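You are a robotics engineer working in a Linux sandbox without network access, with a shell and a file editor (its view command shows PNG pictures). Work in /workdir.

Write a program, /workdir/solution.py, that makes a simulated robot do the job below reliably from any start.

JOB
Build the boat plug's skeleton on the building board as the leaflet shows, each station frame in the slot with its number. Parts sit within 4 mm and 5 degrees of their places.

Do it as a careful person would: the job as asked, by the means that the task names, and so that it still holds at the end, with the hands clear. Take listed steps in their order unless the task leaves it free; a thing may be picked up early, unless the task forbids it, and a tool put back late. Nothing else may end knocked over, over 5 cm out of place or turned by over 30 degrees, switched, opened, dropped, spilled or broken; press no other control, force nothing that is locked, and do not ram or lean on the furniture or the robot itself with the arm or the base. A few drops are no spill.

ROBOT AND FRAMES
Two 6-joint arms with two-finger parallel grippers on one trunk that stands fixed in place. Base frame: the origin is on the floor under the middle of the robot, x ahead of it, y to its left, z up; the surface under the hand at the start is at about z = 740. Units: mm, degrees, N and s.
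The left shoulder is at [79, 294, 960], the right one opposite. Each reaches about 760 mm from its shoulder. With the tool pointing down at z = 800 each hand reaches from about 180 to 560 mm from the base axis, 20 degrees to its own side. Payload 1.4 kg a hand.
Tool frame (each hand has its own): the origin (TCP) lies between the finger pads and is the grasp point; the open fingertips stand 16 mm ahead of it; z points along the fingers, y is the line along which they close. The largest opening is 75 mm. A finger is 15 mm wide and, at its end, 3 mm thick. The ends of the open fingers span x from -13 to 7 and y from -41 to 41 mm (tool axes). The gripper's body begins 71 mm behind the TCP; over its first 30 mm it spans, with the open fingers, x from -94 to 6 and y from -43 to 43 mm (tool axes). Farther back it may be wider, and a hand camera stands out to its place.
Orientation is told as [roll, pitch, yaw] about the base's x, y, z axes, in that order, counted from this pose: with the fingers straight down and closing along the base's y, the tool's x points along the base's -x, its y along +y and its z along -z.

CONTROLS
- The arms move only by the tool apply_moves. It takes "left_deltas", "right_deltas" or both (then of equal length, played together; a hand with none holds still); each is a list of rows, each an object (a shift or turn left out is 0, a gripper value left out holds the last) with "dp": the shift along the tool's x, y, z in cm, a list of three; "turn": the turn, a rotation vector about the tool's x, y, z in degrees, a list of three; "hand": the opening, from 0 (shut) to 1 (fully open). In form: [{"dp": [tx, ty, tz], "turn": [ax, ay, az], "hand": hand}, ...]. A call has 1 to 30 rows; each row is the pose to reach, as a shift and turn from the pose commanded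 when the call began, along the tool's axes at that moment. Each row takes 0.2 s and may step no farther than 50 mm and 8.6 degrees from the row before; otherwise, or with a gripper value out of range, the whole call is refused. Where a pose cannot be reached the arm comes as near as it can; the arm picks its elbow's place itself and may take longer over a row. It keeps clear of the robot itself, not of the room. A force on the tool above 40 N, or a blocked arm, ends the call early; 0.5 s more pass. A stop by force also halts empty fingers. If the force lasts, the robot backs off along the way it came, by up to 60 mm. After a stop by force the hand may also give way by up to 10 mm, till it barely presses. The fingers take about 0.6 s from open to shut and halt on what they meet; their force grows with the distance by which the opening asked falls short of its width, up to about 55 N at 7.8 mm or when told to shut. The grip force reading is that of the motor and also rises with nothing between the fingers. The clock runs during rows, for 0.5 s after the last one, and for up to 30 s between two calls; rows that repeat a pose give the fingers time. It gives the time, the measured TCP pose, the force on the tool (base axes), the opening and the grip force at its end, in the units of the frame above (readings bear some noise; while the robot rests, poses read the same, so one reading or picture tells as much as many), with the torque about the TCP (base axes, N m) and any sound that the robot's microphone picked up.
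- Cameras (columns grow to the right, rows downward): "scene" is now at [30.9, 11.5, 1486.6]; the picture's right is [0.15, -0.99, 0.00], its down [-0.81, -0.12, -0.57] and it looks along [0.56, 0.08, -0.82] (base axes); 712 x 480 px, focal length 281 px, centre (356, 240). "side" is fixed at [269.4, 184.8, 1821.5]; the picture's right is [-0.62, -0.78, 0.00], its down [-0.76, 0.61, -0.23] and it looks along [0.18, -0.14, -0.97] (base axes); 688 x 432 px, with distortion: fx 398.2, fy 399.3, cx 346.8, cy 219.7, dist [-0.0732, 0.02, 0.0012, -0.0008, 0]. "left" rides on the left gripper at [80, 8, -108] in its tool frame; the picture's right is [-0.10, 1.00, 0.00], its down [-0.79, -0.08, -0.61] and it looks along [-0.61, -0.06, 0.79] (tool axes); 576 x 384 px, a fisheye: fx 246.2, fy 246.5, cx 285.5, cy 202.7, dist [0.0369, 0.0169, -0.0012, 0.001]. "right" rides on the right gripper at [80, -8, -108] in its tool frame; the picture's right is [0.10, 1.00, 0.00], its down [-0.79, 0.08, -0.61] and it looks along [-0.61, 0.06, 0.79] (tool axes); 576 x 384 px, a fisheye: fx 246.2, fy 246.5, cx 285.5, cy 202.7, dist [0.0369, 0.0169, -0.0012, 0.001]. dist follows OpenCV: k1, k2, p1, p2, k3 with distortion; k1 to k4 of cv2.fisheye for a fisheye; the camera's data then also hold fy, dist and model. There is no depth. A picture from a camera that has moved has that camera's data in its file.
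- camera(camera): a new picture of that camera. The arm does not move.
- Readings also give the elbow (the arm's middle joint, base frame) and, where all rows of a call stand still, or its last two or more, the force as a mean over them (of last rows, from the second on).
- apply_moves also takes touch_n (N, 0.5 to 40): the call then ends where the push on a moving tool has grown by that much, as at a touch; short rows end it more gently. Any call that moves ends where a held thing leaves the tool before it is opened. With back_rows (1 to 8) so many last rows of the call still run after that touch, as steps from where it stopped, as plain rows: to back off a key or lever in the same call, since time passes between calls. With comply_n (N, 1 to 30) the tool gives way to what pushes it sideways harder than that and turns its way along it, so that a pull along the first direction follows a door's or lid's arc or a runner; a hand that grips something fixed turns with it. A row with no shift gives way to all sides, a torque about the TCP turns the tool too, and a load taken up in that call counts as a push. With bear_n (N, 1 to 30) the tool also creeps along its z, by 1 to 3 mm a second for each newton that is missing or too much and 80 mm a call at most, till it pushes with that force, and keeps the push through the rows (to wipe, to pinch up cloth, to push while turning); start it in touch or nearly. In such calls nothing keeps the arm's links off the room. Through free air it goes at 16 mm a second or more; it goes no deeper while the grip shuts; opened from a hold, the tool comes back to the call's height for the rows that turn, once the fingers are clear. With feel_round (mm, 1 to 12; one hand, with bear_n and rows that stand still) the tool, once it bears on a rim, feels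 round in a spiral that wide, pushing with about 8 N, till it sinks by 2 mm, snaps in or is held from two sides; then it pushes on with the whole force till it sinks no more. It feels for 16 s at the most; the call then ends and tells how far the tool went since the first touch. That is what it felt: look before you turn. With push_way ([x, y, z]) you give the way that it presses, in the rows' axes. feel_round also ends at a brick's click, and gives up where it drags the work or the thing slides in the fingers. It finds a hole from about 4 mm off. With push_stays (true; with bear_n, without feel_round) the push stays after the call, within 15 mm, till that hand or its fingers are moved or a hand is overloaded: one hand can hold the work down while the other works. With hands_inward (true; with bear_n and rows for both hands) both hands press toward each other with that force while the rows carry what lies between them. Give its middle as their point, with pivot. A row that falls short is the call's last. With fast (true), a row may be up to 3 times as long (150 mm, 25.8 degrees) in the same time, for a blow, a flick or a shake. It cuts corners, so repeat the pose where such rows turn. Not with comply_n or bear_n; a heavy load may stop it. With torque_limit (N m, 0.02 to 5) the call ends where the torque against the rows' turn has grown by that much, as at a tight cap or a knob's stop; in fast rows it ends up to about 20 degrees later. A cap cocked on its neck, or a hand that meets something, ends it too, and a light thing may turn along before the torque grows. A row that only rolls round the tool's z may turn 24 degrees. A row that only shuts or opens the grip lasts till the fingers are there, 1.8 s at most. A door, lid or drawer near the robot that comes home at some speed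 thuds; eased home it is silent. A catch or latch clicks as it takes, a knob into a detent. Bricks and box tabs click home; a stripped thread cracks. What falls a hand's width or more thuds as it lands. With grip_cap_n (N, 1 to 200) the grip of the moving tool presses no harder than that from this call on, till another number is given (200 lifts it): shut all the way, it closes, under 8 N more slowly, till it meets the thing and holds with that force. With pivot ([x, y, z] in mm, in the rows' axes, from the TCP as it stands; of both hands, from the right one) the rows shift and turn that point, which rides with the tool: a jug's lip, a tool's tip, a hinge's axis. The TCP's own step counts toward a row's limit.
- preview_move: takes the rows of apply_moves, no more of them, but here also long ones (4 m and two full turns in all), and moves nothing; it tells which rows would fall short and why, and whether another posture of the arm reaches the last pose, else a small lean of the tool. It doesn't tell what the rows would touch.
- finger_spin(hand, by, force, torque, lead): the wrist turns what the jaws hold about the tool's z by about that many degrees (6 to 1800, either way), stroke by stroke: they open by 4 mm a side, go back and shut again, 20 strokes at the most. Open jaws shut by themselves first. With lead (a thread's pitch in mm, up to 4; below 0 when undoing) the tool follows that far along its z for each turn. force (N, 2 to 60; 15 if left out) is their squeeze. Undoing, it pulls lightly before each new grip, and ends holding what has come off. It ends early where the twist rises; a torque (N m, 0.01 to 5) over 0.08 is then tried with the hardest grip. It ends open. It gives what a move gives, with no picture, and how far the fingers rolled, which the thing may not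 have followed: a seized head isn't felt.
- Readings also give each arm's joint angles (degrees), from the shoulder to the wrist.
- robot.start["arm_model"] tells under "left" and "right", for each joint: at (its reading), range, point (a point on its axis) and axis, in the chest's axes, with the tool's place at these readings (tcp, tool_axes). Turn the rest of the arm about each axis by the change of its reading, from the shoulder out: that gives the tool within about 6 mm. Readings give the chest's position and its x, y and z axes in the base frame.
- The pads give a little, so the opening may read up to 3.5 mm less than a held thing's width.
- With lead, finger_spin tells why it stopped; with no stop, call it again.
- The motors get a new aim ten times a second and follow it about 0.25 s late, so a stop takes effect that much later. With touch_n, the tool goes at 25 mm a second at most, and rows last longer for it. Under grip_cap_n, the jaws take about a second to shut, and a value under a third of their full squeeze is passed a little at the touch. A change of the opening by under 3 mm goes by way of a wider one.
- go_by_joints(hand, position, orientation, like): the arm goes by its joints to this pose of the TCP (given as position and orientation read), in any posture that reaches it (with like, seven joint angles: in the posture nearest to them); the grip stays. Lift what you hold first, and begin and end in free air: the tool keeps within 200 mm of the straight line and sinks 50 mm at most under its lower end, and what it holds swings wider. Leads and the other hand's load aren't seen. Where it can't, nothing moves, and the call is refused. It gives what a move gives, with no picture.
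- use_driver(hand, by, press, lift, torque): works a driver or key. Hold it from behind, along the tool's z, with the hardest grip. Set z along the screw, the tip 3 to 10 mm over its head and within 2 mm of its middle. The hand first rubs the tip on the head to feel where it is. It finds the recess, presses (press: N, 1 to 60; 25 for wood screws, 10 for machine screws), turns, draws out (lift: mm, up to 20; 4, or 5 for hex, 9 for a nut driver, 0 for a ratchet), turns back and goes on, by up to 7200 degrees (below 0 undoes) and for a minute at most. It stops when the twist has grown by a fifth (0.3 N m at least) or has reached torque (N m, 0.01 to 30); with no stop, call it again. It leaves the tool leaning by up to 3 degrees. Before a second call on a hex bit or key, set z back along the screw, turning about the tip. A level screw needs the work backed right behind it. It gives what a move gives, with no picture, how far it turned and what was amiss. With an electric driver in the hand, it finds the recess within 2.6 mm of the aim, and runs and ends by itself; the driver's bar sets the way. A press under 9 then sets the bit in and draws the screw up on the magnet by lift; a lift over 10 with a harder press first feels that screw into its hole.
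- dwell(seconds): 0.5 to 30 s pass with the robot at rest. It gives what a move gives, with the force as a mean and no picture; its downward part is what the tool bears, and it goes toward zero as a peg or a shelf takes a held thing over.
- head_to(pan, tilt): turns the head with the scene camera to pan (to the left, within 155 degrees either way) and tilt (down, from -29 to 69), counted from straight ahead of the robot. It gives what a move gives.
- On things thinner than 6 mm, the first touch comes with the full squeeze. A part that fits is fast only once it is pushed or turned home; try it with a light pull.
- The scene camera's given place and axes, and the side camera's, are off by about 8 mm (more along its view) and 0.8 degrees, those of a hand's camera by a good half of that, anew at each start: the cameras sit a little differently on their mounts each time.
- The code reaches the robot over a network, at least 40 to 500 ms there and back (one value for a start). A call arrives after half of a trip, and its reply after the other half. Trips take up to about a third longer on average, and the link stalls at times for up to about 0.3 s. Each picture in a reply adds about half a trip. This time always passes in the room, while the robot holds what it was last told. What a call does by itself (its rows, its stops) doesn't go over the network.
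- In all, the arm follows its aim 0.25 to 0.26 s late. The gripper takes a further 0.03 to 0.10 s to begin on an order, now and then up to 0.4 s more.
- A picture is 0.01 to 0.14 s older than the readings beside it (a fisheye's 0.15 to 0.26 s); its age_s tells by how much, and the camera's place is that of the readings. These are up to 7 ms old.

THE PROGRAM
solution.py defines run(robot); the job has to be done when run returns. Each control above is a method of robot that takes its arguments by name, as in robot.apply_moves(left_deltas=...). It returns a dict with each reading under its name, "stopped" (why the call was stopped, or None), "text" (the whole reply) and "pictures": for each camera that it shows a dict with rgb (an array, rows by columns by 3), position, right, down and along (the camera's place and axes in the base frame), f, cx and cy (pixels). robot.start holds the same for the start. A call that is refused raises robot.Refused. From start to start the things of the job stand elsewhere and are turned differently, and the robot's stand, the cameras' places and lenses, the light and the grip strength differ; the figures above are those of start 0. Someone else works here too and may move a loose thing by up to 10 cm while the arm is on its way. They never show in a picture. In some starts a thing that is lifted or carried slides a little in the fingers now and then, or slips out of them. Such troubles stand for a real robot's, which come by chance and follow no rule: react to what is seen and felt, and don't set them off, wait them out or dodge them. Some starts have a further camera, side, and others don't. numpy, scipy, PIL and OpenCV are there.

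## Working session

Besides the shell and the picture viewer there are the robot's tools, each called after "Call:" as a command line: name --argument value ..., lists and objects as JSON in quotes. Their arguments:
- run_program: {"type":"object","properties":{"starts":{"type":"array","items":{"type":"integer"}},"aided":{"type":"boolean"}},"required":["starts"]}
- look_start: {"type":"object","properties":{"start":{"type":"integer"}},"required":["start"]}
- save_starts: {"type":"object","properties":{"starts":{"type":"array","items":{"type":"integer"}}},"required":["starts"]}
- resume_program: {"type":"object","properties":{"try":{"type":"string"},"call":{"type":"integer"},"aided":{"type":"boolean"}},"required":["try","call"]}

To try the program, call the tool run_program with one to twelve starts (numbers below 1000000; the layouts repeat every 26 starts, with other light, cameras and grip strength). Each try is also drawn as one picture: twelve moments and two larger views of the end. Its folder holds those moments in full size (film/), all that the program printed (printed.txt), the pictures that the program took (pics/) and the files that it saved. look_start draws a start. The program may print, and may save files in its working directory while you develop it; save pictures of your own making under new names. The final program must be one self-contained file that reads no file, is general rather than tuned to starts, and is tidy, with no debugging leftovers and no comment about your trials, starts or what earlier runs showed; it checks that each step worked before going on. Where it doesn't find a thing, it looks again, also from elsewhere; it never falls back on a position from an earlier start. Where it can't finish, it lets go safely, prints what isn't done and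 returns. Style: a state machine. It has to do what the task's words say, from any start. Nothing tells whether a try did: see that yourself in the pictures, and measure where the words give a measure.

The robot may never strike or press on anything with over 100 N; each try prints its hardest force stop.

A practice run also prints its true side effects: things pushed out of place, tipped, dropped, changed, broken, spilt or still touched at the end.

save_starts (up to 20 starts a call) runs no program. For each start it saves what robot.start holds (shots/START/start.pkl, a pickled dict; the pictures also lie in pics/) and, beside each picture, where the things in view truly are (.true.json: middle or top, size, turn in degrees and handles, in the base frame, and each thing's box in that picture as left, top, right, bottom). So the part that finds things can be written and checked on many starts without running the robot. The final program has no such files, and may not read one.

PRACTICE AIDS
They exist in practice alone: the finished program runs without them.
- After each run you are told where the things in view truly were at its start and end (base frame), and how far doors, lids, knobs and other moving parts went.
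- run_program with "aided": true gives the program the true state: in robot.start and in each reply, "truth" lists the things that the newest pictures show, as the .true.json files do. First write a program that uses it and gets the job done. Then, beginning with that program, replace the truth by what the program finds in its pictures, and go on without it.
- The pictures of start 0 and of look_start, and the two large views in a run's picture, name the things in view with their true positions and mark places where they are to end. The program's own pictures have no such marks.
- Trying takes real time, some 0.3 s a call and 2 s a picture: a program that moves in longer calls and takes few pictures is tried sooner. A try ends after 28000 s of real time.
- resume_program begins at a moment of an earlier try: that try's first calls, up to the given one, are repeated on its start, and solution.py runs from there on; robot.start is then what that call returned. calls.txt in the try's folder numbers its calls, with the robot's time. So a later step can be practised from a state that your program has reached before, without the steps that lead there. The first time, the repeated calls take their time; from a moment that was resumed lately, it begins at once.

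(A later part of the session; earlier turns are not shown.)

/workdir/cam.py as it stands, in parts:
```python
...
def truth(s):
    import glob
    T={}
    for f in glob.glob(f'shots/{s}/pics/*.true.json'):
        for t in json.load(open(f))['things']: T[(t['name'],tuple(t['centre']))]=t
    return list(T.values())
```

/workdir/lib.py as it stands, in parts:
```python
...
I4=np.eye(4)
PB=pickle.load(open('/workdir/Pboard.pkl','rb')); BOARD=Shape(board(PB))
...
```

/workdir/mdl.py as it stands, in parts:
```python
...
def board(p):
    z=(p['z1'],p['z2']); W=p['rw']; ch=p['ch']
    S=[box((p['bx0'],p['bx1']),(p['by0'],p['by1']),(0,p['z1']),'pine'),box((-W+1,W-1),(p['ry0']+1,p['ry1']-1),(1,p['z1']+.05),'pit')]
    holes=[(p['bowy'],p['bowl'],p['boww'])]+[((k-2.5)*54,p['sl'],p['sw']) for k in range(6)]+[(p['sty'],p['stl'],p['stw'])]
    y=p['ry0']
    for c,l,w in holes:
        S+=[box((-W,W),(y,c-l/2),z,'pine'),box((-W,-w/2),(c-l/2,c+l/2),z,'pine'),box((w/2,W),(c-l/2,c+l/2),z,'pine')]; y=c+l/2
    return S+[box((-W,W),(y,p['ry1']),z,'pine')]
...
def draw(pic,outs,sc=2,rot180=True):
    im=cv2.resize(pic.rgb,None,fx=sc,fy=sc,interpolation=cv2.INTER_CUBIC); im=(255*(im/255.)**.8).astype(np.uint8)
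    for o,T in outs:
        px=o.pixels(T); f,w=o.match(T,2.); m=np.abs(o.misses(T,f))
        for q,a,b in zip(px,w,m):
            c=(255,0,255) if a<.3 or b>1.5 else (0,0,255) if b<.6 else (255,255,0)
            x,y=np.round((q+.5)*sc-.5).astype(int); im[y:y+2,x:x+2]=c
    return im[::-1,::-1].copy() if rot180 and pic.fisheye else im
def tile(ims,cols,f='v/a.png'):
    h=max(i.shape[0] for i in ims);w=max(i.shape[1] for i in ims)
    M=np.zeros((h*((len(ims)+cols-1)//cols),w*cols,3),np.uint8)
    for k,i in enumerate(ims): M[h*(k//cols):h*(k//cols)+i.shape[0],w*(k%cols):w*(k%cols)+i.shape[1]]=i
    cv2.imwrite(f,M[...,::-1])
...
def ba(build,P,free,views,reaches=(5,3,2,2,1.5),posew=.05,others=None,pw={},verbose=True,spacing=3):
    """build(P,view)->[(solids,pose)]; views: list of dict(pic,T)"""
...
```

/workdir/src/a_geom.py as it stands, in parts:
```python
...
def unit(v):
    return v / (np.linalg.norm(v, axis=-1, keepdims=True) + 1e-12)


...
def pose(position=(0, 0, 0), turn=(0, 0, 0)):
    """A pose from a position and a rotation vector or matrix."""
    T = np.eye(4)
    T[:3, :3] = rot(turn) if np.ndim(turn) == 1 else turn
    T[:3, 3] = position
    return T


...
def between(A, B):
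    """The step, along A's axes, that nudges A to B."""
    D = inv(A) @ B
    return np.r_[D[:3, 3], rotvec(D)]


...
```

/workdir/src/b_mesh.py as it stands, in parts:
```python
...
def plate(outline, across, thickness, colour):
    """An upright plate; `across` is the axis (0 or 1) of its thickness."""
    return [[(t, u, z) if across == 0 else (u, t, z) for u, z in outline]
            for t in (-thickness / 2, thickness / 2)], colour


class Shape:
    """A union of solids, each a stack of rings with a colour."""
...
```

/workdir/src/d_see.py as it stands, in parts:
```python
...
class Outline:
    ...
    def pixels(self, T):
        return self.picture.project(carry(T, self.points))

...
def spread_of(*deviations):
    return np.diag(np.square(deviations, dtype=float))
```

```bash
cd /workdir && cat > m1.py <<'EOF'
from lib import *
V5,V8=pickle.load(open('views.pkl','rb'))
def frame(p,k):
    g=lambda n:p[f'{n}{k}']
    W,H,zs,n=g('W'),g('H'),p['zs'],g('n'); xi,xo=g('c')-g('g')/2,g('c')+g('g')/2
    zz=lambda x:zs+(H-zs)*(1-(x/W)**n)**(1/n)
    xx=lambda z:W*(1-((z-zs)/(H-zs))**n)**(1/n)
    zt=g('t')
    half=[(p['tw'],0),(p['tw'],zs)]+[(xx(z),z) for z in np.linspace(zs,zt,5)]+[(xo,zt+p['dt']),(xo,p['zn']),(xi,p['zn'])]+[(x,zz(x)) for x in np.linspace(xi,p['kw'],5)]+[(p['kw'],p['zk'])]
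    return [plate(half+[(-x,z) for x,z in half[::-1]],1,12,'brown')]
def rack(p,s):
    return [box((-p['ax'],p['ax']),(-p['ay'],p['ay']),(p['az0'],p['az']),'pit'),box((-p['rx'],p['rx']),(-p['ry'],p['ry']),(p['az'],p['rz']),'pit')]
P=dict(zs=14.5,tw=30,zn=36,zk=47.5,kw=6.7,dt=1,ax=56,ay=70,az0=0,az=9,rx=42,ry=63,rz=23,z0=9)
for k,W,H,c,t in ((1,67,62,46.5,48),(2,75,69,54,52),(3,77.5,76,56,54),(4,75,76,53.3,54),(5,66.5,72,46,54),(6,52.5,66,33,50)):
    P.update({f'W{k}':W,f'H{k}':H,f'n{k}':3,f'c{k}':c,f'g{k}':14.5,f't{k}':t})
YS={2:295,6:345,4:395,5:-295,1:-345,3:-395}
def build(p,v):
    s=v['key']
    return [(frame(p,k),pose((0,y,p['z0']))) for k,y in YS.items() if y*s>0]+[(rack(p,s),pose((0,345*s,0))),(board(PB),I4)]
if __name__=='__main__':
    views=[dict(V5[i],key=1) for i in (9,10,11,12,13,14)if i in V5]+[dict(V5[i],key=1) for i in (15,)]+[dict(V5[i],key=-1) for i in (23,24,25,26,27)]+[dict(V8[i],key=1) for i in (17,18,19,20)]+[dict(V8[i],key=-1) for i in (24,27)]
    for v in views:
        v['sd']=np.maximum(v['sd'],[1.5,1.5,1.5,.3,.3,.3])
        b=[(Shape(s),B) for s,B in build(P,v)]
        f=Fit(v['pic'],b,v['T'],np.diag(v['sd']**2)*4,v['others'],v['T'][:3,2]); v['T']=f.pose; print(v['i'],f.score,f.step)
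    free=[k for k in P if k not in('z0',)]
    P=ba(build,P,free,views,reaches=(5,4,3,2,2,1.5,1.5))
    for v in views: print(v['i'],between(v['T0'],v['T']))
    pickle.dump((P,[(v['i'],v['T']) for v in views]),open('Pframes.pkl','wb'))
    tile([draw(v['pic'],[(v['o'],v['T'])])[100:,80:1072] for v in [views[i] for i in (2,3,4,5,8,10)]],2)
EOF
time python m1.py
```

```text
9 0.9484928538343387 [-0.04 -0.09  0.01 -0.09 -0.18 -0.04]
10 0.8162059543412605 [-0.09 -0.15  0.15 -0.14 -0.12 -0.03]
11 0.4384705704337956 [-3.04 -1.68 -2.78  0.22  0.41 -0.34]
12 0.5476627629845917 [ 0.28 -0.11 -0.15 -0.12  0.31  0.04]
13 0.5186644778763897 [ 0.88  0.94 -0.81 -0.17 -0.12  0.01]
14 0.676014990555101 [ 0.06 -0.64 -0.01 -0.26  0.08 -0.04]
15 0.6331491661639994 [-0.2  -0.46 -0.49 -0.21  0.02 -0.06]
23 0.7711498014073255 [-0.    0.17  0.13  0.14 -0.02  0.  ]
24 0.4431491109679345 [-1.57  2.37 -1.66 -0.01  0.59  0.15]
25 0.5712817441325622 [ 0.41  1.14 -0.55  0.13  0.3  -0.01]
26 0.5302754384042294 [ 1.58 -0.91 -0.68  0.18 -0.05 -0.25]
27 0.6559234729344402 [-0.28  0.84 -1.49  0.1   0.23  0.01]
17 0.4916292759687384 [-1.75 -2.68 -7.52  0.35  0.98 -0.1 ]
18 0.43049636870881025 [ 0.25 -3.47 -3.21 -0.23 -0.14 -0.47]
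19 0.4926646963678036 [ 2.46  0.69  0.89 -0.79  0.    0.16]
20 0.5249743511533618 [-1.78 -1.59  0.45 -0.52  0.08 -0.08]
24 0.4566838270869614 [ 3.8  -0.06  0.92  0.66 -0.21 -0.39]
27 0.5015506434897751 [-4.03 -1.    1.92  0.53 -0.64 -0.33]
q [0.94 0.88 0.61 0.72 0.68 0.8  0.77 0.78 0.6  0.74 0.69 0.79 0.81 0.62 0.76 0.75 0.73 0.64]
zs=12.87(0.06) tw=29.97(0.23) zn=34.77(0.06) zk=46.71(0.07) kw=6.73(0.03) dt=0.58(0.21) ax=55.07(0.04) ay=65.91(0.09) az0=-5.36(0.09) az=2.56(0.08) rx=41.82(0.05) ry=59.81(0.09) rz=17.24(0.09) W1=66.78(0.17) H1=60.61(0.11) n1=2.52(0.03) c1=45.66(0.10) g1=16.55(0.20) t1=44.81(0.26) W2=74.64(0.09) H2=67.21(0.08) n2=2.53(0.02) c2=53.81(0.05) g2=14.98(0.10) t2=48.29(0.23) W3=77.49(0.10) H3=74.72(0.10) n3=2.53(0.01) c3=56.70(0.06) g3=13.89(0.10) t3=52.77(0.28) W4=74.63(0.07) H4=74.61(0.08) n4=2.54(0.01) c4=53.72(0.05) g4=15.03(0.08) t4=53.09(0.21) W5=66.16(0.11) H5=70.55(0.10) n5=2.56(0.02) c5=45.44(0.06) g5=16.60(0.12) t5=51.07(0.27) W6=52.40(0.11) H6=64.22(0.09) n6=2.54(0.03) c6=31.68(0.08) g6=17.55(0.16) t6=49.15(0.22)
9 [-0.04 -0.08 -0.01 -0.08 -0.15 -0.04]
10 [-0.11  0.    0.03 -0.   -0.12 -0.05]
11 [-3.06 -1.02 -1.37  0.3   0.38 -0.32]
12 [ 0.2   0.06 -0.43  0.16  0.35  0.02]
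13 [-0.21 -0.24 -0.06  0.1   0.08 -0.02]
14 [ 0.15 -0.31 -0.55  0.08  0.08  0.03]
15 [-0.18 -0.2  -0.48  0.07  0.11 -0.02]
23 [-0.01  0.06  0.04  0.05 -0.03  0.01]
24 [-1.53  2.09 -0.73 -0.12  0.54  0.12]
25 [ 0.24  0.92 -0.49 -0.1   0.35 -0.02]
26 [ 0.36  0.34  0.44 -0.01  0.22 -0.2 ]
27 [-0.07  0.76 -0.29  0.01  0.21 -0.04]
17 [-0.   -2.7  -3.75  0.22  0.05 -0.14]
18 [ 0.01 -1.17 -3.52  0.21  0.04 -0.22]
19 [ 0.67  0.32 -0.78  0.01  0.06 -0.03]
20 [ 1.01 -1.71 -0.66 -0.04 -0.1  -0.06]
24 [-0.03  0.27 -1.48 -0.44 -0.02  0.04]
27 [-0.18  0.73 -0.14 -0.04 -0.05 -0.13]
real	0m6.995s
user	0m10.765s
sys	0m1.458s
```

View /workdir/v/a.png

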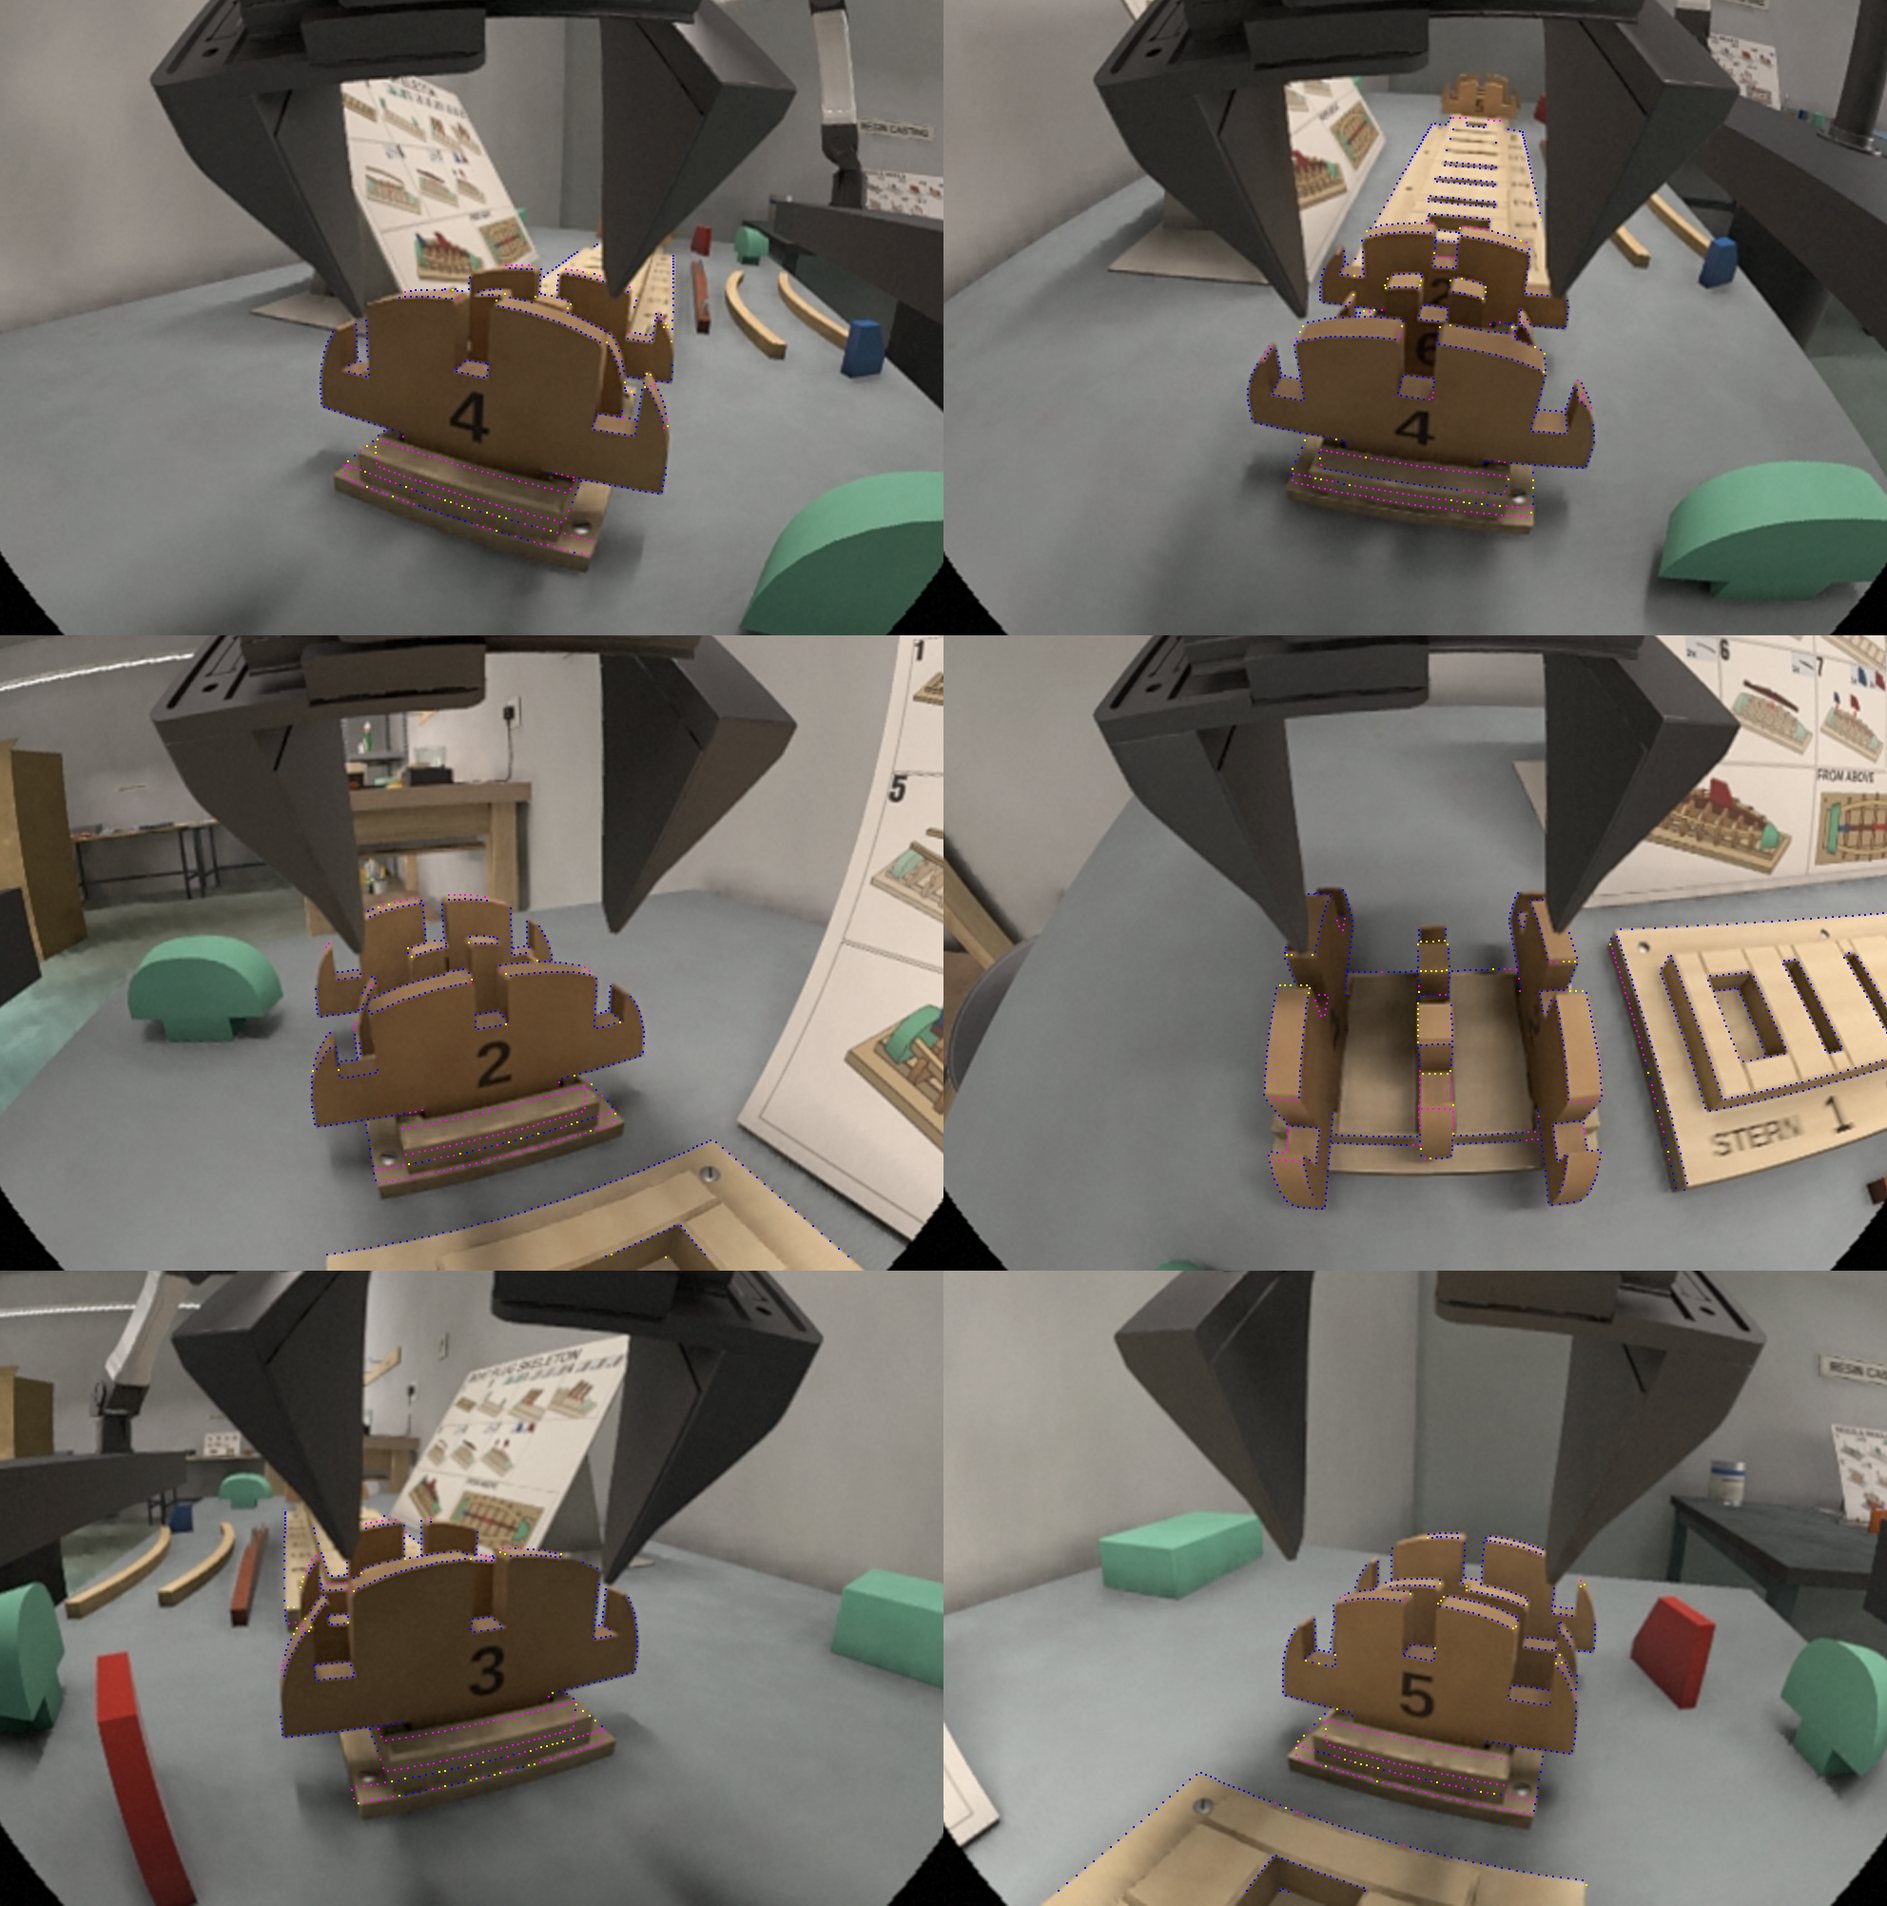

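```bash
cd /workdir && cat > m2.py <<'EOF'
from m1 import *
P,Ts=pickle.load(open('Pframes.pkl','rb'))
S=pose((0,0,-6))
for V in (V5,V8):
    for v in V.values(): v['T']=v['T']@S; v['T0']=v['T0']@S; v['sd']=np.maximum(v['sd'],[1.5,1.5,1.5,.3,.3,.3])
views=[dict(V5[i],key=1) for i in (9,10,11,12,13,14)if i in V5]+[dict(V5[i],key=1) for i in (15,)]+[dict(V5[i],key=-1) for i in (23,24,25,26,27)]+[dict(V8[i],key=1) for i in (17,18,19,20)]+[dict(V8[i],key=-1) for i in (24,27)]
for v,(i,T) in zip(views,Ts): v['T']=T@S
views+=[dict(V5[i],key=1) for i in (6,7,8,20,21)]+[dict(V5[i],key=-1) for i in (22,32,33) if i in V5]+[dict(V8[i],key=1) for i in (13,14,15,16)]+[dict(V8[i],key=-1) for i in (21,22)]
for k in list(P):
    if k in('zs','zn','zk') or k[0] in 'Ht' and k[1].isdigit(): P[k]+=6
P.update(az0=0,az=9,rz=24,ay=72,ry=64); P.update(PB); P.update(z1=18,z2=34,bz0=0)
def build(p,v):
    s=v['key']
    return [(frame(p,k),pose((0,y,p['z0']))) for k,y in YS.items() if y*s>0]+[(rack(p,s),pose((0,345*s,0))),(board(p),I4)]
free=[k for k in P if k not in('z0','az0','ch','bz0','z2')]
P=ba(build,P,free,views,reaches=(5,4,3,2,2,1.5,1.5))
for v in views: print(v['i'],between(v['T0'],v['T']))
pickle.dump(P,open('Pframes2.pkl','wb'))
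tile([draw(v['pic'],[(v['o'],v['T'])])[100:,80:1072] for v in [views[i] for i in (4,5,-6,-2)]],2)
EOF
time python m2.py
```

```text
q [0.94 0.88 0.7  0.76 0.8  0.84 0.81 0.87 0.71 0.77 0.81 0.84 0.81 0.74 0.83 0.83 0.82 0.74 0.86 0.85 0.86 0.88 0.91 0.84 0.83 0.84 0.8  0.82 0.91 0.92 0.8  0.87]
zs=18.79(0.04) tw=31.69(0.23) zn=40.68(0.04) zk=52.65(0.05) kw=6.76(0.03) dt=0.16(0.19) ax=54.92(0.03) ay=74.78(0.03) az=7.97(0.03) rx=41.61(0.04) ry=68.06(0.44) rz=22.75(0.07) W1=66.61(0.13) H1=66.49(0.08) n1=2.53(0.03) c1=45.64(0.09) g1=16.50(0.17) t1=50.83(0.21) W2=74.76(0.06) H2=73.25(0.05) n2=2.55(0.01) c2=53.87(0.05) g2=15.04(0.09) t2=54.66(0.19) W3=77.42(0.09) H3=80.59(0.07) n3=2.53(0.01) c3=56.66(0.05) g3=13.88(0.09) t3=59.30(0.25) W4=74.70(0.06) H4=80.57(0.06) n4=2.54(0.01) c4=53.78(0.04) g4=15.08(0.07) t4=59.50(0.19) W5=66.18(0.09) H5=76.59(0.07) n5=2.55(0.02) c5=45.40(0.06) g5=16.53(0.11) t5=57.42(0.25) W6=52.43(0.10) H6=70.27(0.07) n6=2.56(0.02) c6=31.45(0.06) g6=18.18(0.13) t6=55.55(0.20) z1=17.23(0.02) rw=41.90(0.03) bx0=-74.79(0.02) bx1=74.20(0.04) by0=-234.71(0.04) by1=234.68(0.03) ry0=-218.97(0.06) ry1=214.96(0.05) bowy=-185.00(0.06) bowl=34.84(0.10) boww=28.71(0.09) sl=12.64(0.03) sw=60.47(0.06) sty=182.97(0.04) stl=30.89(0.06) stw=50.62(0.08)
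9 [-0.3   0.01  0.16 -0.07  0.05 -0.07]
10 [-0.35  0.15  0.07  0.03  0.13 -0.05]
11 [-3.15 -1.02 -1.38  0.3   0.44 -0.33]
12 [-0.06 -0.1  -0.5   0.15  0.38 -0.01]
13 [ 0.03  0.29 -0.71  0.19  0.07  0.  ]
14 [ 0.09 -0.29 -0.57  0.09  0.06  0.02]
15 [-0.45 -0.26 -0.1   0.01  0.23 -0.04]
23 [-0.27 -0.25  0.12 -0.06  0.18 -0.  ]
24 [-1.83  1.85 -0.8  -0.15  0.53  0.15]
25 [ 0.    0.79 -0.51 -0.13  0.38  0.01]
26 [ 0.33  0.41  0.1  -0.09  0.23 -0.21]
27 [-0.31  0.79  0.03  0.04  0.3  -0.03]
17 [ 0.16 -2.65 -3.68  0.21  0.03 -0.15]
18 [ 0.28 -1.39 -3.62  0.22  0.12 -0.21]
19 [ 0.98  0.47 -0.84  0.03 -0.12 -0.07]
20 [ 1.42 -1.81 -0.67 -0.04 -0.11 -0.06]
24 [ 0.06  0.37 -1.33 -0.48 -0.02  0.03]
27 [ 0.55  1.32 -0.37 -0.06  0.   -0.12]
6 [-0.2   0.04  0.08  0.1   0.15  0.03]
7 [-0.2  -0.09  0.1   0.11  0.19  0.04]
8 [-0.04  0.09  0.06  0.08  0.06  0.05]
20 [ 0.1   0.02 -0.02  0.09  0.11  0.1 ]
21 [-0.58  0.02  0.72  0.09  0.41  0.02]
22 [-0.13  0.06 -0.03 -0.08  0.26 -0.04]
32 [ 0.59  0.2  -0.15  0.04 -0.02 -0.01]
33 [ 0.6   0.33 -0.22 -0.03 -0.   -0.07]
13 [ 0.89  0.17  0.05  0.09 -0.22  0.14]
14 [ 0.64  0.12  0.12 -0.03 -0.26 -0.  ]
15 [ 0.08 -0.18  0.13  0.06  0.02  0.06]
16 [-0.09 -0.03  0.32  0.12 -0.02  0.08]
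21 [ 1.04 -0.07 -0.06 -0.1  -0.31 -0.18]
22 [ 0.2   0.33 -0.14 -0.04  0.13 -0.09]
real	0m7.238s
user	0m12.186s
sys	0m0.901s
```

View /workdir/v/a.png

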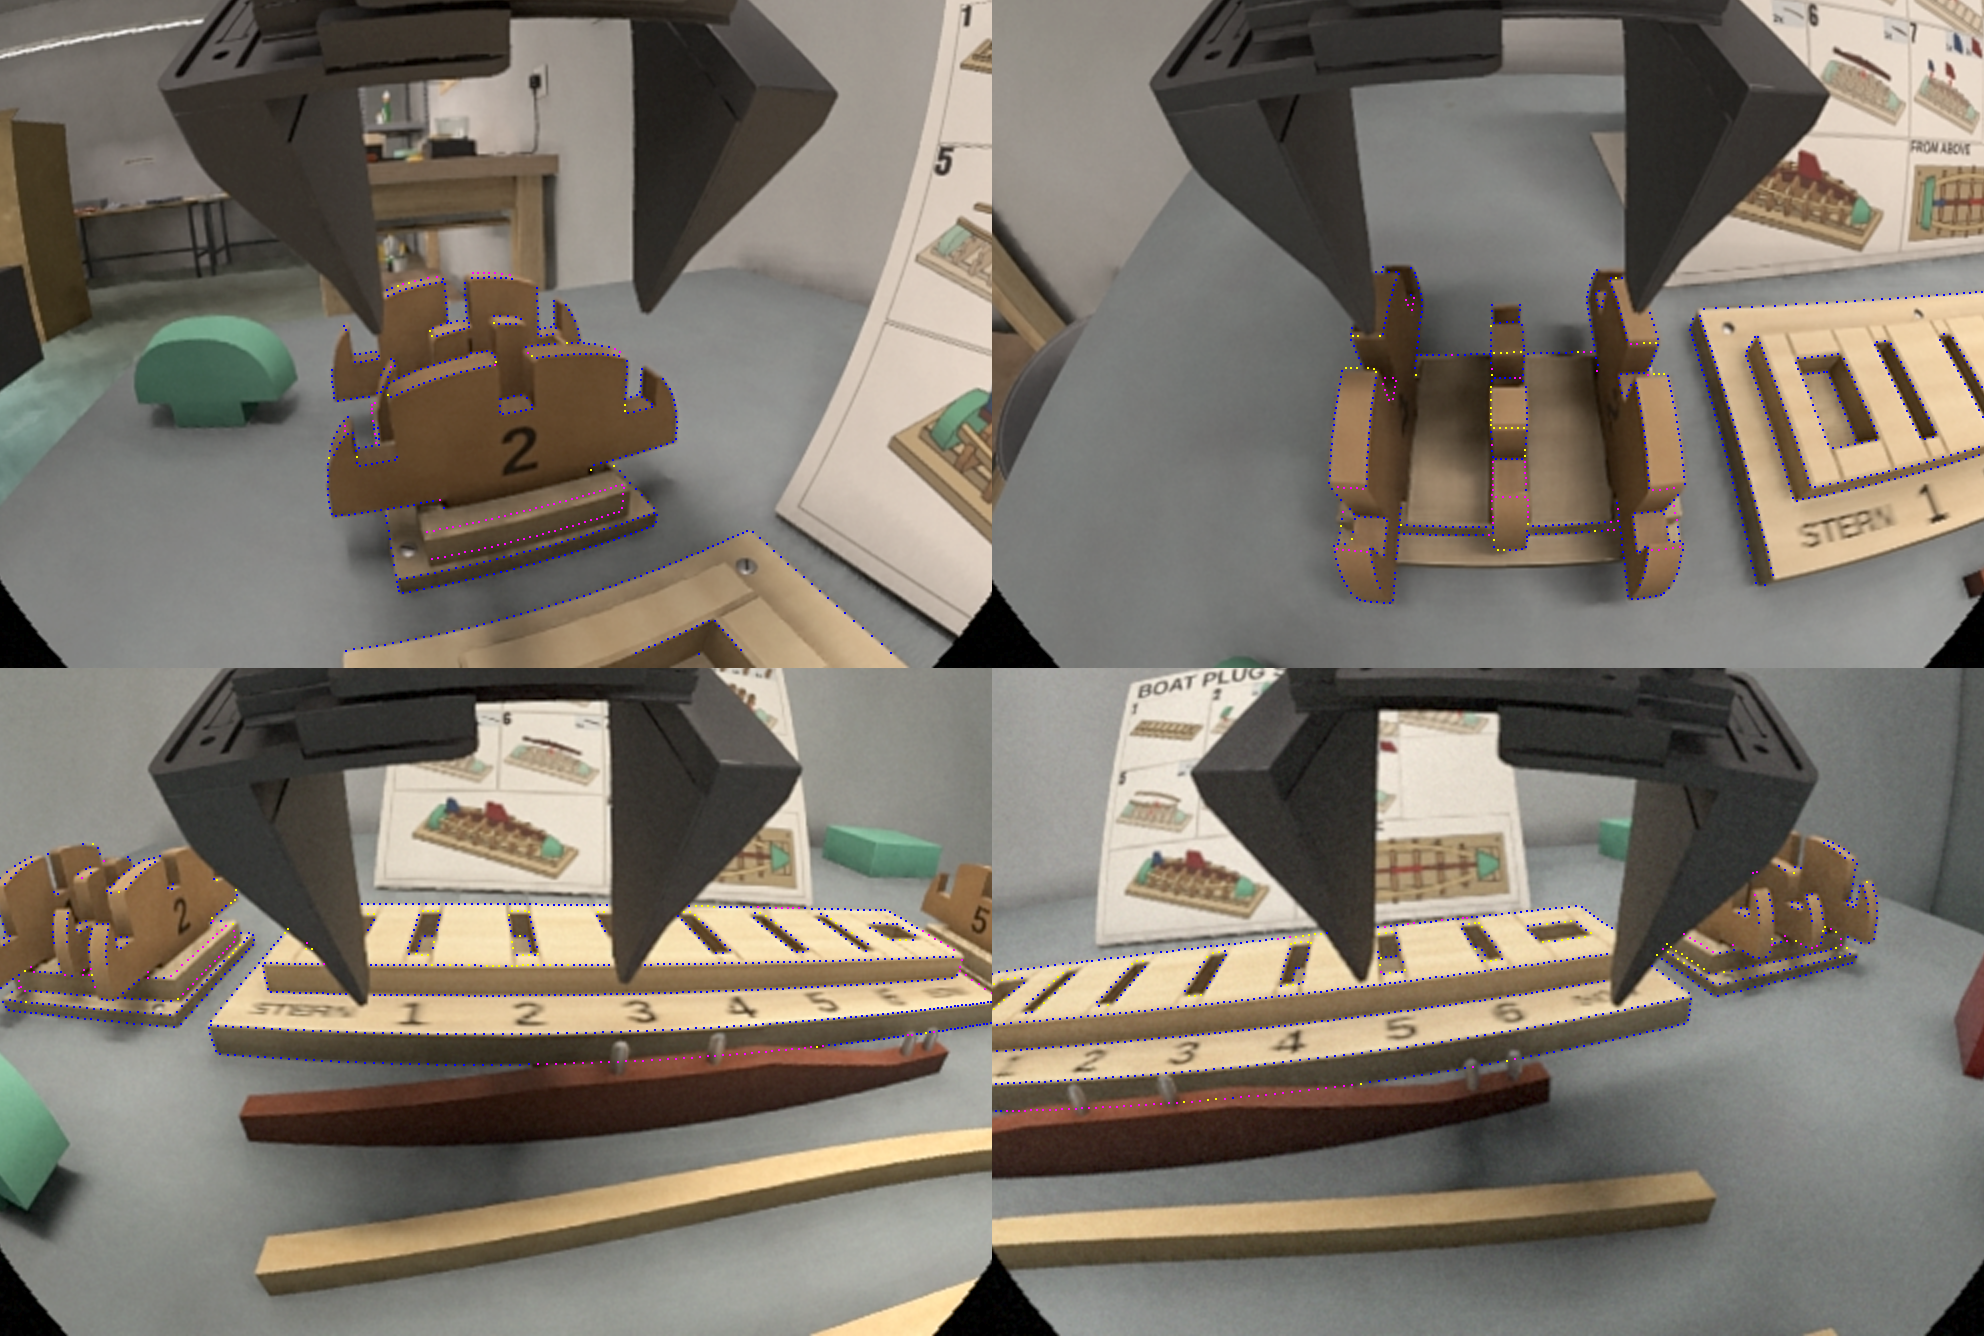

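```bash
cd /workdir && cat > m3.py <<'EOF'
from m1 import *
from cam import truth
PF=pickle.load(open('Pframes2.pkl','rb'))
S=pose((0,0,-6.6))
for V in (V5,V8):
    for v in V.values(): v['T']=v['T']@S; v['T0']=v['T0']@S; v['sd']=np.maximum(v['sd'],[1.,1.,1.,.25,.25,.25])
for k in list(PF):
    if k in('az','rz','z1','z2','z0'): PF[k]+=.6
PF['ry']=71
BODIES=[(Shape(frame(PF,k)),pose((0,y,PF['z0']))) for k,y in YS.items()]+[(Shape(rack(PF,s)),pose((0,345*s,0))) for s in (1,-1)]+[(Shape(board(PF)),I4)]
def dome(W,H,zs,y,n=2.54,m=12):
    t=np.linspace(0,np.pi,m+1); return [(W*np.sign(np.cos(a))*abs(np.cos(a))**(2/n),y,zs+(H-zs)*abs(np.sin(a))**(2/n)) for a in t]
def stern(p): return [([dome(p['W0'],p['H0'],p['zs'],-p['t'],p['n'],16),dome(p['W1'],p['H1'],p['zs'],p['t'],p['n'],16)],'green'),box((-p['tw'],p['tw']),(p['ty0'],p['ty1']),(0,p['zs']),'green')]
def bow(p): return [([dome(p[f'W{k}'],p[f'H{k}'],p['zs'],y,p['n'],16) for k,y in enumerate(np.linspace(p['yb'],p['yn'],4))],'green'),box((-p['tw'],p['tw']),(p['ty0'],p['ty1']),(0,p['zs']),'green')]
def stringer(p):
    R=[]
    for y in np.linspace(-p['L'],p['L'],13):
        c=np.array([-p['k']*1e-4*y*y-p['k4']*1e-9*y**4,y,0]); n=unit(np.array([1,2*p['k']*1e-4*y*p['sq'],0]))*p['w']/2; h=np.array([0,0,p['h']]); R.append([c-n,c+n,c+n+h,c-n+h])
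    return [(R,'pine')]
def batten(p):
    top=[(p[f'y{k}'],p[f'h{k}']) for k in range(9)]
    return [plate([(p['y8'],0),(p['y0'],0)]+top,0,p['w'],'mahogany')]+[([[(p['pr']*np.cos(a),p[f'p{k}']+p['pr']*np.sin(a),z) for a in np.arange(6)*np.pi/3] for z in (10,p['pt%d'%(k//2)])],'steel') for k in range(4)]
def blade(p,c): return [plate([(p['L'],0),(-p['L'],0),(-p['L'],p['v']),(p['a'],p['H']),(p['b'],p['H'])],0,p['w'],c)]
M=dict(stern=(stern,dict(W0=57,H0=67,W1=50,H1=62,zs=19,t=15,n=2.54,tw=25,ty0=-15,ty1=15),'stern',[(3,16),(3,17),(3,18),(3,13),(0,19),(0,20),(0,18)],0),
 bow=(bow,dict(W0=37,H0=67,W1=28,H1=58,W2=19,H2=46,W3=9,H3=32,zs=19,yb=17,yn=-33,n=2.54,tw=14,ty0=-17,ty1=17),'bow',[(3,29),(3,30),(3,26),(3,25),(0,23),(0,24),(0,25),(0,26),(0,27)],-8),
 fin=(lambda p:blade(p,'red'),dict(L=36,v=6,a=-12,b=36,H=55,w=12),'fin',[(3,28),(3,26),(3,25),(3,24),(0,27),(0,23),(0,25),(0,26)],0),
 rudder=(lambda p:blade(p,'blue'),dict(L=19,v=8,a=-3,b=19,H=42,w=12),'rudder',[(0,17),(0,18),(0,19),(3,11),(3,12)],0),
 batten=(batten,dict(w=12,pr=2.5,p0=-20,p1=20,p2=140,p3=155,pt0=40,pt1=26,**{f'y{k}':y for k,y in enumerate((-166.5,-135,-81,-40,0,50,81,130,166.5))},**{f'h{k}':y for k,y in enumerate((15,18,24,28,28,28,21,14,14))}),'batten',[(0,13),(0,14),(0,21),(0,15),(0,16),(0,22),(3,20),(3,21),(3,32),(3,33)],0),
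 stringer=(stringer,dict(L=165,k=9.6,k4=0,w=12,h=14,sq=1),'stringer',[(0,13),(0,14),(0,21),(0,15),(0,16),(0,22),(0,20),(0,23)],0))
import sys
name=sys.argv[1]; fn,P,key,vs,yc=M[name]; P=dict(P)
views=[]
for s,i in vs:
    V=V5 if s==3 else V8
    if i not in V: continue
    v=dict(V[i],key=s); f=Fit(v['pic'],BODIES,v['T'],np.diag(v['sd']**2)*2,v['others'],v['T'][:3,2])
    if f.score>.6: v['T']=v['T0']=f.pose; v['sd']=np.sqrt(np.diag(f.cov))*1.5
    v['others']=v['others']+[(a,v['T']@B) for a,B in BODIES]; views.append(v)
def build(p,v):
    s=v['key']; return [(fn(p),pose((p[f'X{s}'],p[f'Y{s}'],p[f'Z{s}']),(0,0,p[f'A{s}']))@pose((13*(name=='stringer'),-yc,0)))]
for s in (0,3):
    t=[t for t in truth(s) if key in t['name']][0]; best=[]
    for add in (90,-90):
        P.update({f'X{s}':t['centre'][0]-(440 if s==3 else 540),f'Y{s}':t['centre'][1],f'A{s}':t['yaw']+add,f'Z{s}':0})
        sc=[]
        for v in views:
            if v['key']==s:
                (sol,B),=build(P,v); f=Fit(v['pic'],[(Shape(sol),I4)],v['T']@B,spread_of(2,2,2,.5,.5,1),v['others'],v['T'][:3,2]); sc.append(f.score)
        best.append((np.mean(sc) if sc else 0,add))
    print(best); P[f'A{s}']=t['yaw']+max(best)[1]
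P0=dict(P)
free=[k for k in P if k not in('yb',)]
P=ba(build,P,free,views,reaches=(8,6,5,4,3,2,2,1.5,1.5),pw={'Z0':1,'Z3':1,**{k:1 for k in P if k[0] in 'XYA'}},spacing=2)
print({k:round(P[k]-P0[k],1) for k in P if k[0] in 'XYAZ'})
pickle.dump(P,open(f'P{name}.pkl','wb'))
ims=[]
for v in views:
    if len(v['o'])<5: continue
    px=v['o'].pixels(v['T']); c=(px.min(0)+px.max(0))/2; r=(55,55) if name not in('batten','stringer') else (230,70); sc=4 if r[0]<100 else 2
    im=draw(v['pic'],[(v['o'],v['T'])],sc,False); im=np.pad(im,((400,400),(600,600),(0,0)))
    x,y=(c*sc).astype(int)+(600,400); ims.append(im[y-r[1]*sc:y+r[1]*sc,x-r[0]*sc:x+r[0]*sc][::-1,::-1])
tile(ims,4 if r[0]<100 else 2,f'v/{name}.png')
EOF
for n in stern bow fin rudder; do python m3.py $n; done; python - <<'EOF'
import cv2,numpy as np
ims=[cv2.imread(f'/workdir/v/{n}.png') for n in ('stern','bow')]; cv2.imwrite('/workdir/v/a.png',cv2.resize(np.vstack(ims),None,fx=.8,fy=.8,interpolation=cv2.INTER_AREA))
ims=[cv2.imread(f'/workdir/v/{n}.png') for n in ('fin','rudder')]; cv2.imwrite('/workdir/v/b.png',cv2.resize(np.vstack(ims),None,fx=.7,fy=.7,interpolation=cv2.INTER_AREA))
EOF
```

```text
[(np.float64(0.9306607578468681), 90), (np.float64(0.5478351299098958), -90)]
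[(np.float64(0.9233270887437793), 90), (np.float64(0.4514889525259218), -90)]
q [0.89 0.92 0.95 0.96 0.92 0.91 0.92]
W0=57.13(0.09) H0=66.31(0.15) W1=49.93(0.08) H1=61.27(0.15) zs=18.22(0.15) t=15.10(0.02) n=2.52(0.01) tw=25.10(0.11) ty0=-15.08(0.14) ty1=14.93(0.10) X0=-169.00(0.28) Y0=303.62(0.19) A0=263.26(0.07) Z0=0.64(0.30) X3=-161.47(0.30) Y3=439.61(0.17) A3=172.86(0.06) Z3=0.98(0.30)
{'X0': np.float64(-0.0), 'Y0': np.float64(-0.4), 'A0': np.float64(0.3), 'Z0': np.float64(0.6), 'X3': np.float64(-0.5), 'Y3': np.float64(0.6), 'A3': np.float64(-0.1), 'Z3': np.float64(1.0)}
[(np.float64(0.6304029211469626), 90), (np.float64(0.12552386001275767), -90)]
[(np.float64(0.6491953848384857), 90), (np.float64(0.13406820886622645), -90)]
q [0.94 0.91 0.83 0.76 0.78 0.63 0.86 0.77 0.84]
W0=36.93(0.08) H0=66.13(0.19) W1=30.11(0.11) H1=63.03(0.25) W2=21.24(0.13) H2=50.28(0.82) W3=9.95(0.11) H3=48.00(0.26) zs=18.10(0.18) yn=-33.27(0.08) n=2.50(0.02) tw=13.49(0.17) ty0=-17.30(0.16) ty1=17.01(0.23) X0=-261.21(0.26) Y0=-296.16(0.24) A0=-63.96(0.12) Z0=1.42(0.32) X3=-222.21(0.26) Y3=-336.39(0.20) A3=-78.74(0.11) Z3=1.16(0.31)
{'X0': np.float64(-0.2), 'Y0': np.float64(0.8), 'A0': np.float64(0.0), 'Z0': np.float64(1.4), 'X3': np.float64(-0.2), 'Y3': np.float64(0.6), 'A3': np.float64(0.3), 'Z3': np.float64(1.2)}
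[(np.float64(0.775975706013377), 90), (np.float64(0.4337281927077226), -90)]
[(np.float64(0.8214677471608248), 90), (np.float64(0.48275233368346343), -90)]
q [0.88 0.96 0.74 0.69 0.89 0.94 0.88 0.67]
L=35.81(0.08) v=13.27(0.29) a=-11.86(0.11) b=35.78(0.11) H=55.03(0.11) w=11.87(0.05) X0=-174.38(0.31) Y0=-381.99(0.24) A0=31.66(0.09) Z0=0.99(0.32) X3=-128.05(0.26) Y3=-414.63(0.19) A3=19.40(0.08) Z3=0.37(0.29)
{'X0': np.float64(-0.4), 'Y0': np.float64(0.0), 'A0': np.float64(-0.3), 'Z0': np.float64(1.0), 'X3': np.float64(-0.1), 'Y3': np.float64(0.4), 'A3': np.float64(-0.6), 'Z3': np.float64(0.4)}
[(np.float64(0.8099235380915598), 90), (np.float64(0.4745096167754321), -90)]
[(np.float64(0.925427880695656), 90), (np.float64(0.4306332767735144), -90)]
q [0.9  0.93 0.97 0.94 0.95]
L=18.77(0.09) v=13.94(0.28) a=-2.62(0.16) b=19.34(0.17) H=41.71(0.12) w=12.10(0.09) X0=-98.99(0.33) Y0=437.99(0.22) A0=-83.42(0.18) Z0=0.54(0.34) X3=-236.62(0.30) Y3=175.67(0.40) A3=-63.79(0.40) Z3=0.30(0.34)
{'X0': np.float64(0.0), 'Y0': np.float64(-0.0), 'A0': np.float64(-0.4), 'Z0': np.float64(0.5), 'X3': np.float64(0.4), 'Y3': np.float64(-0.3), 'A3': np.float64(0.2), 'Z3': np.float64(0.3)}
```

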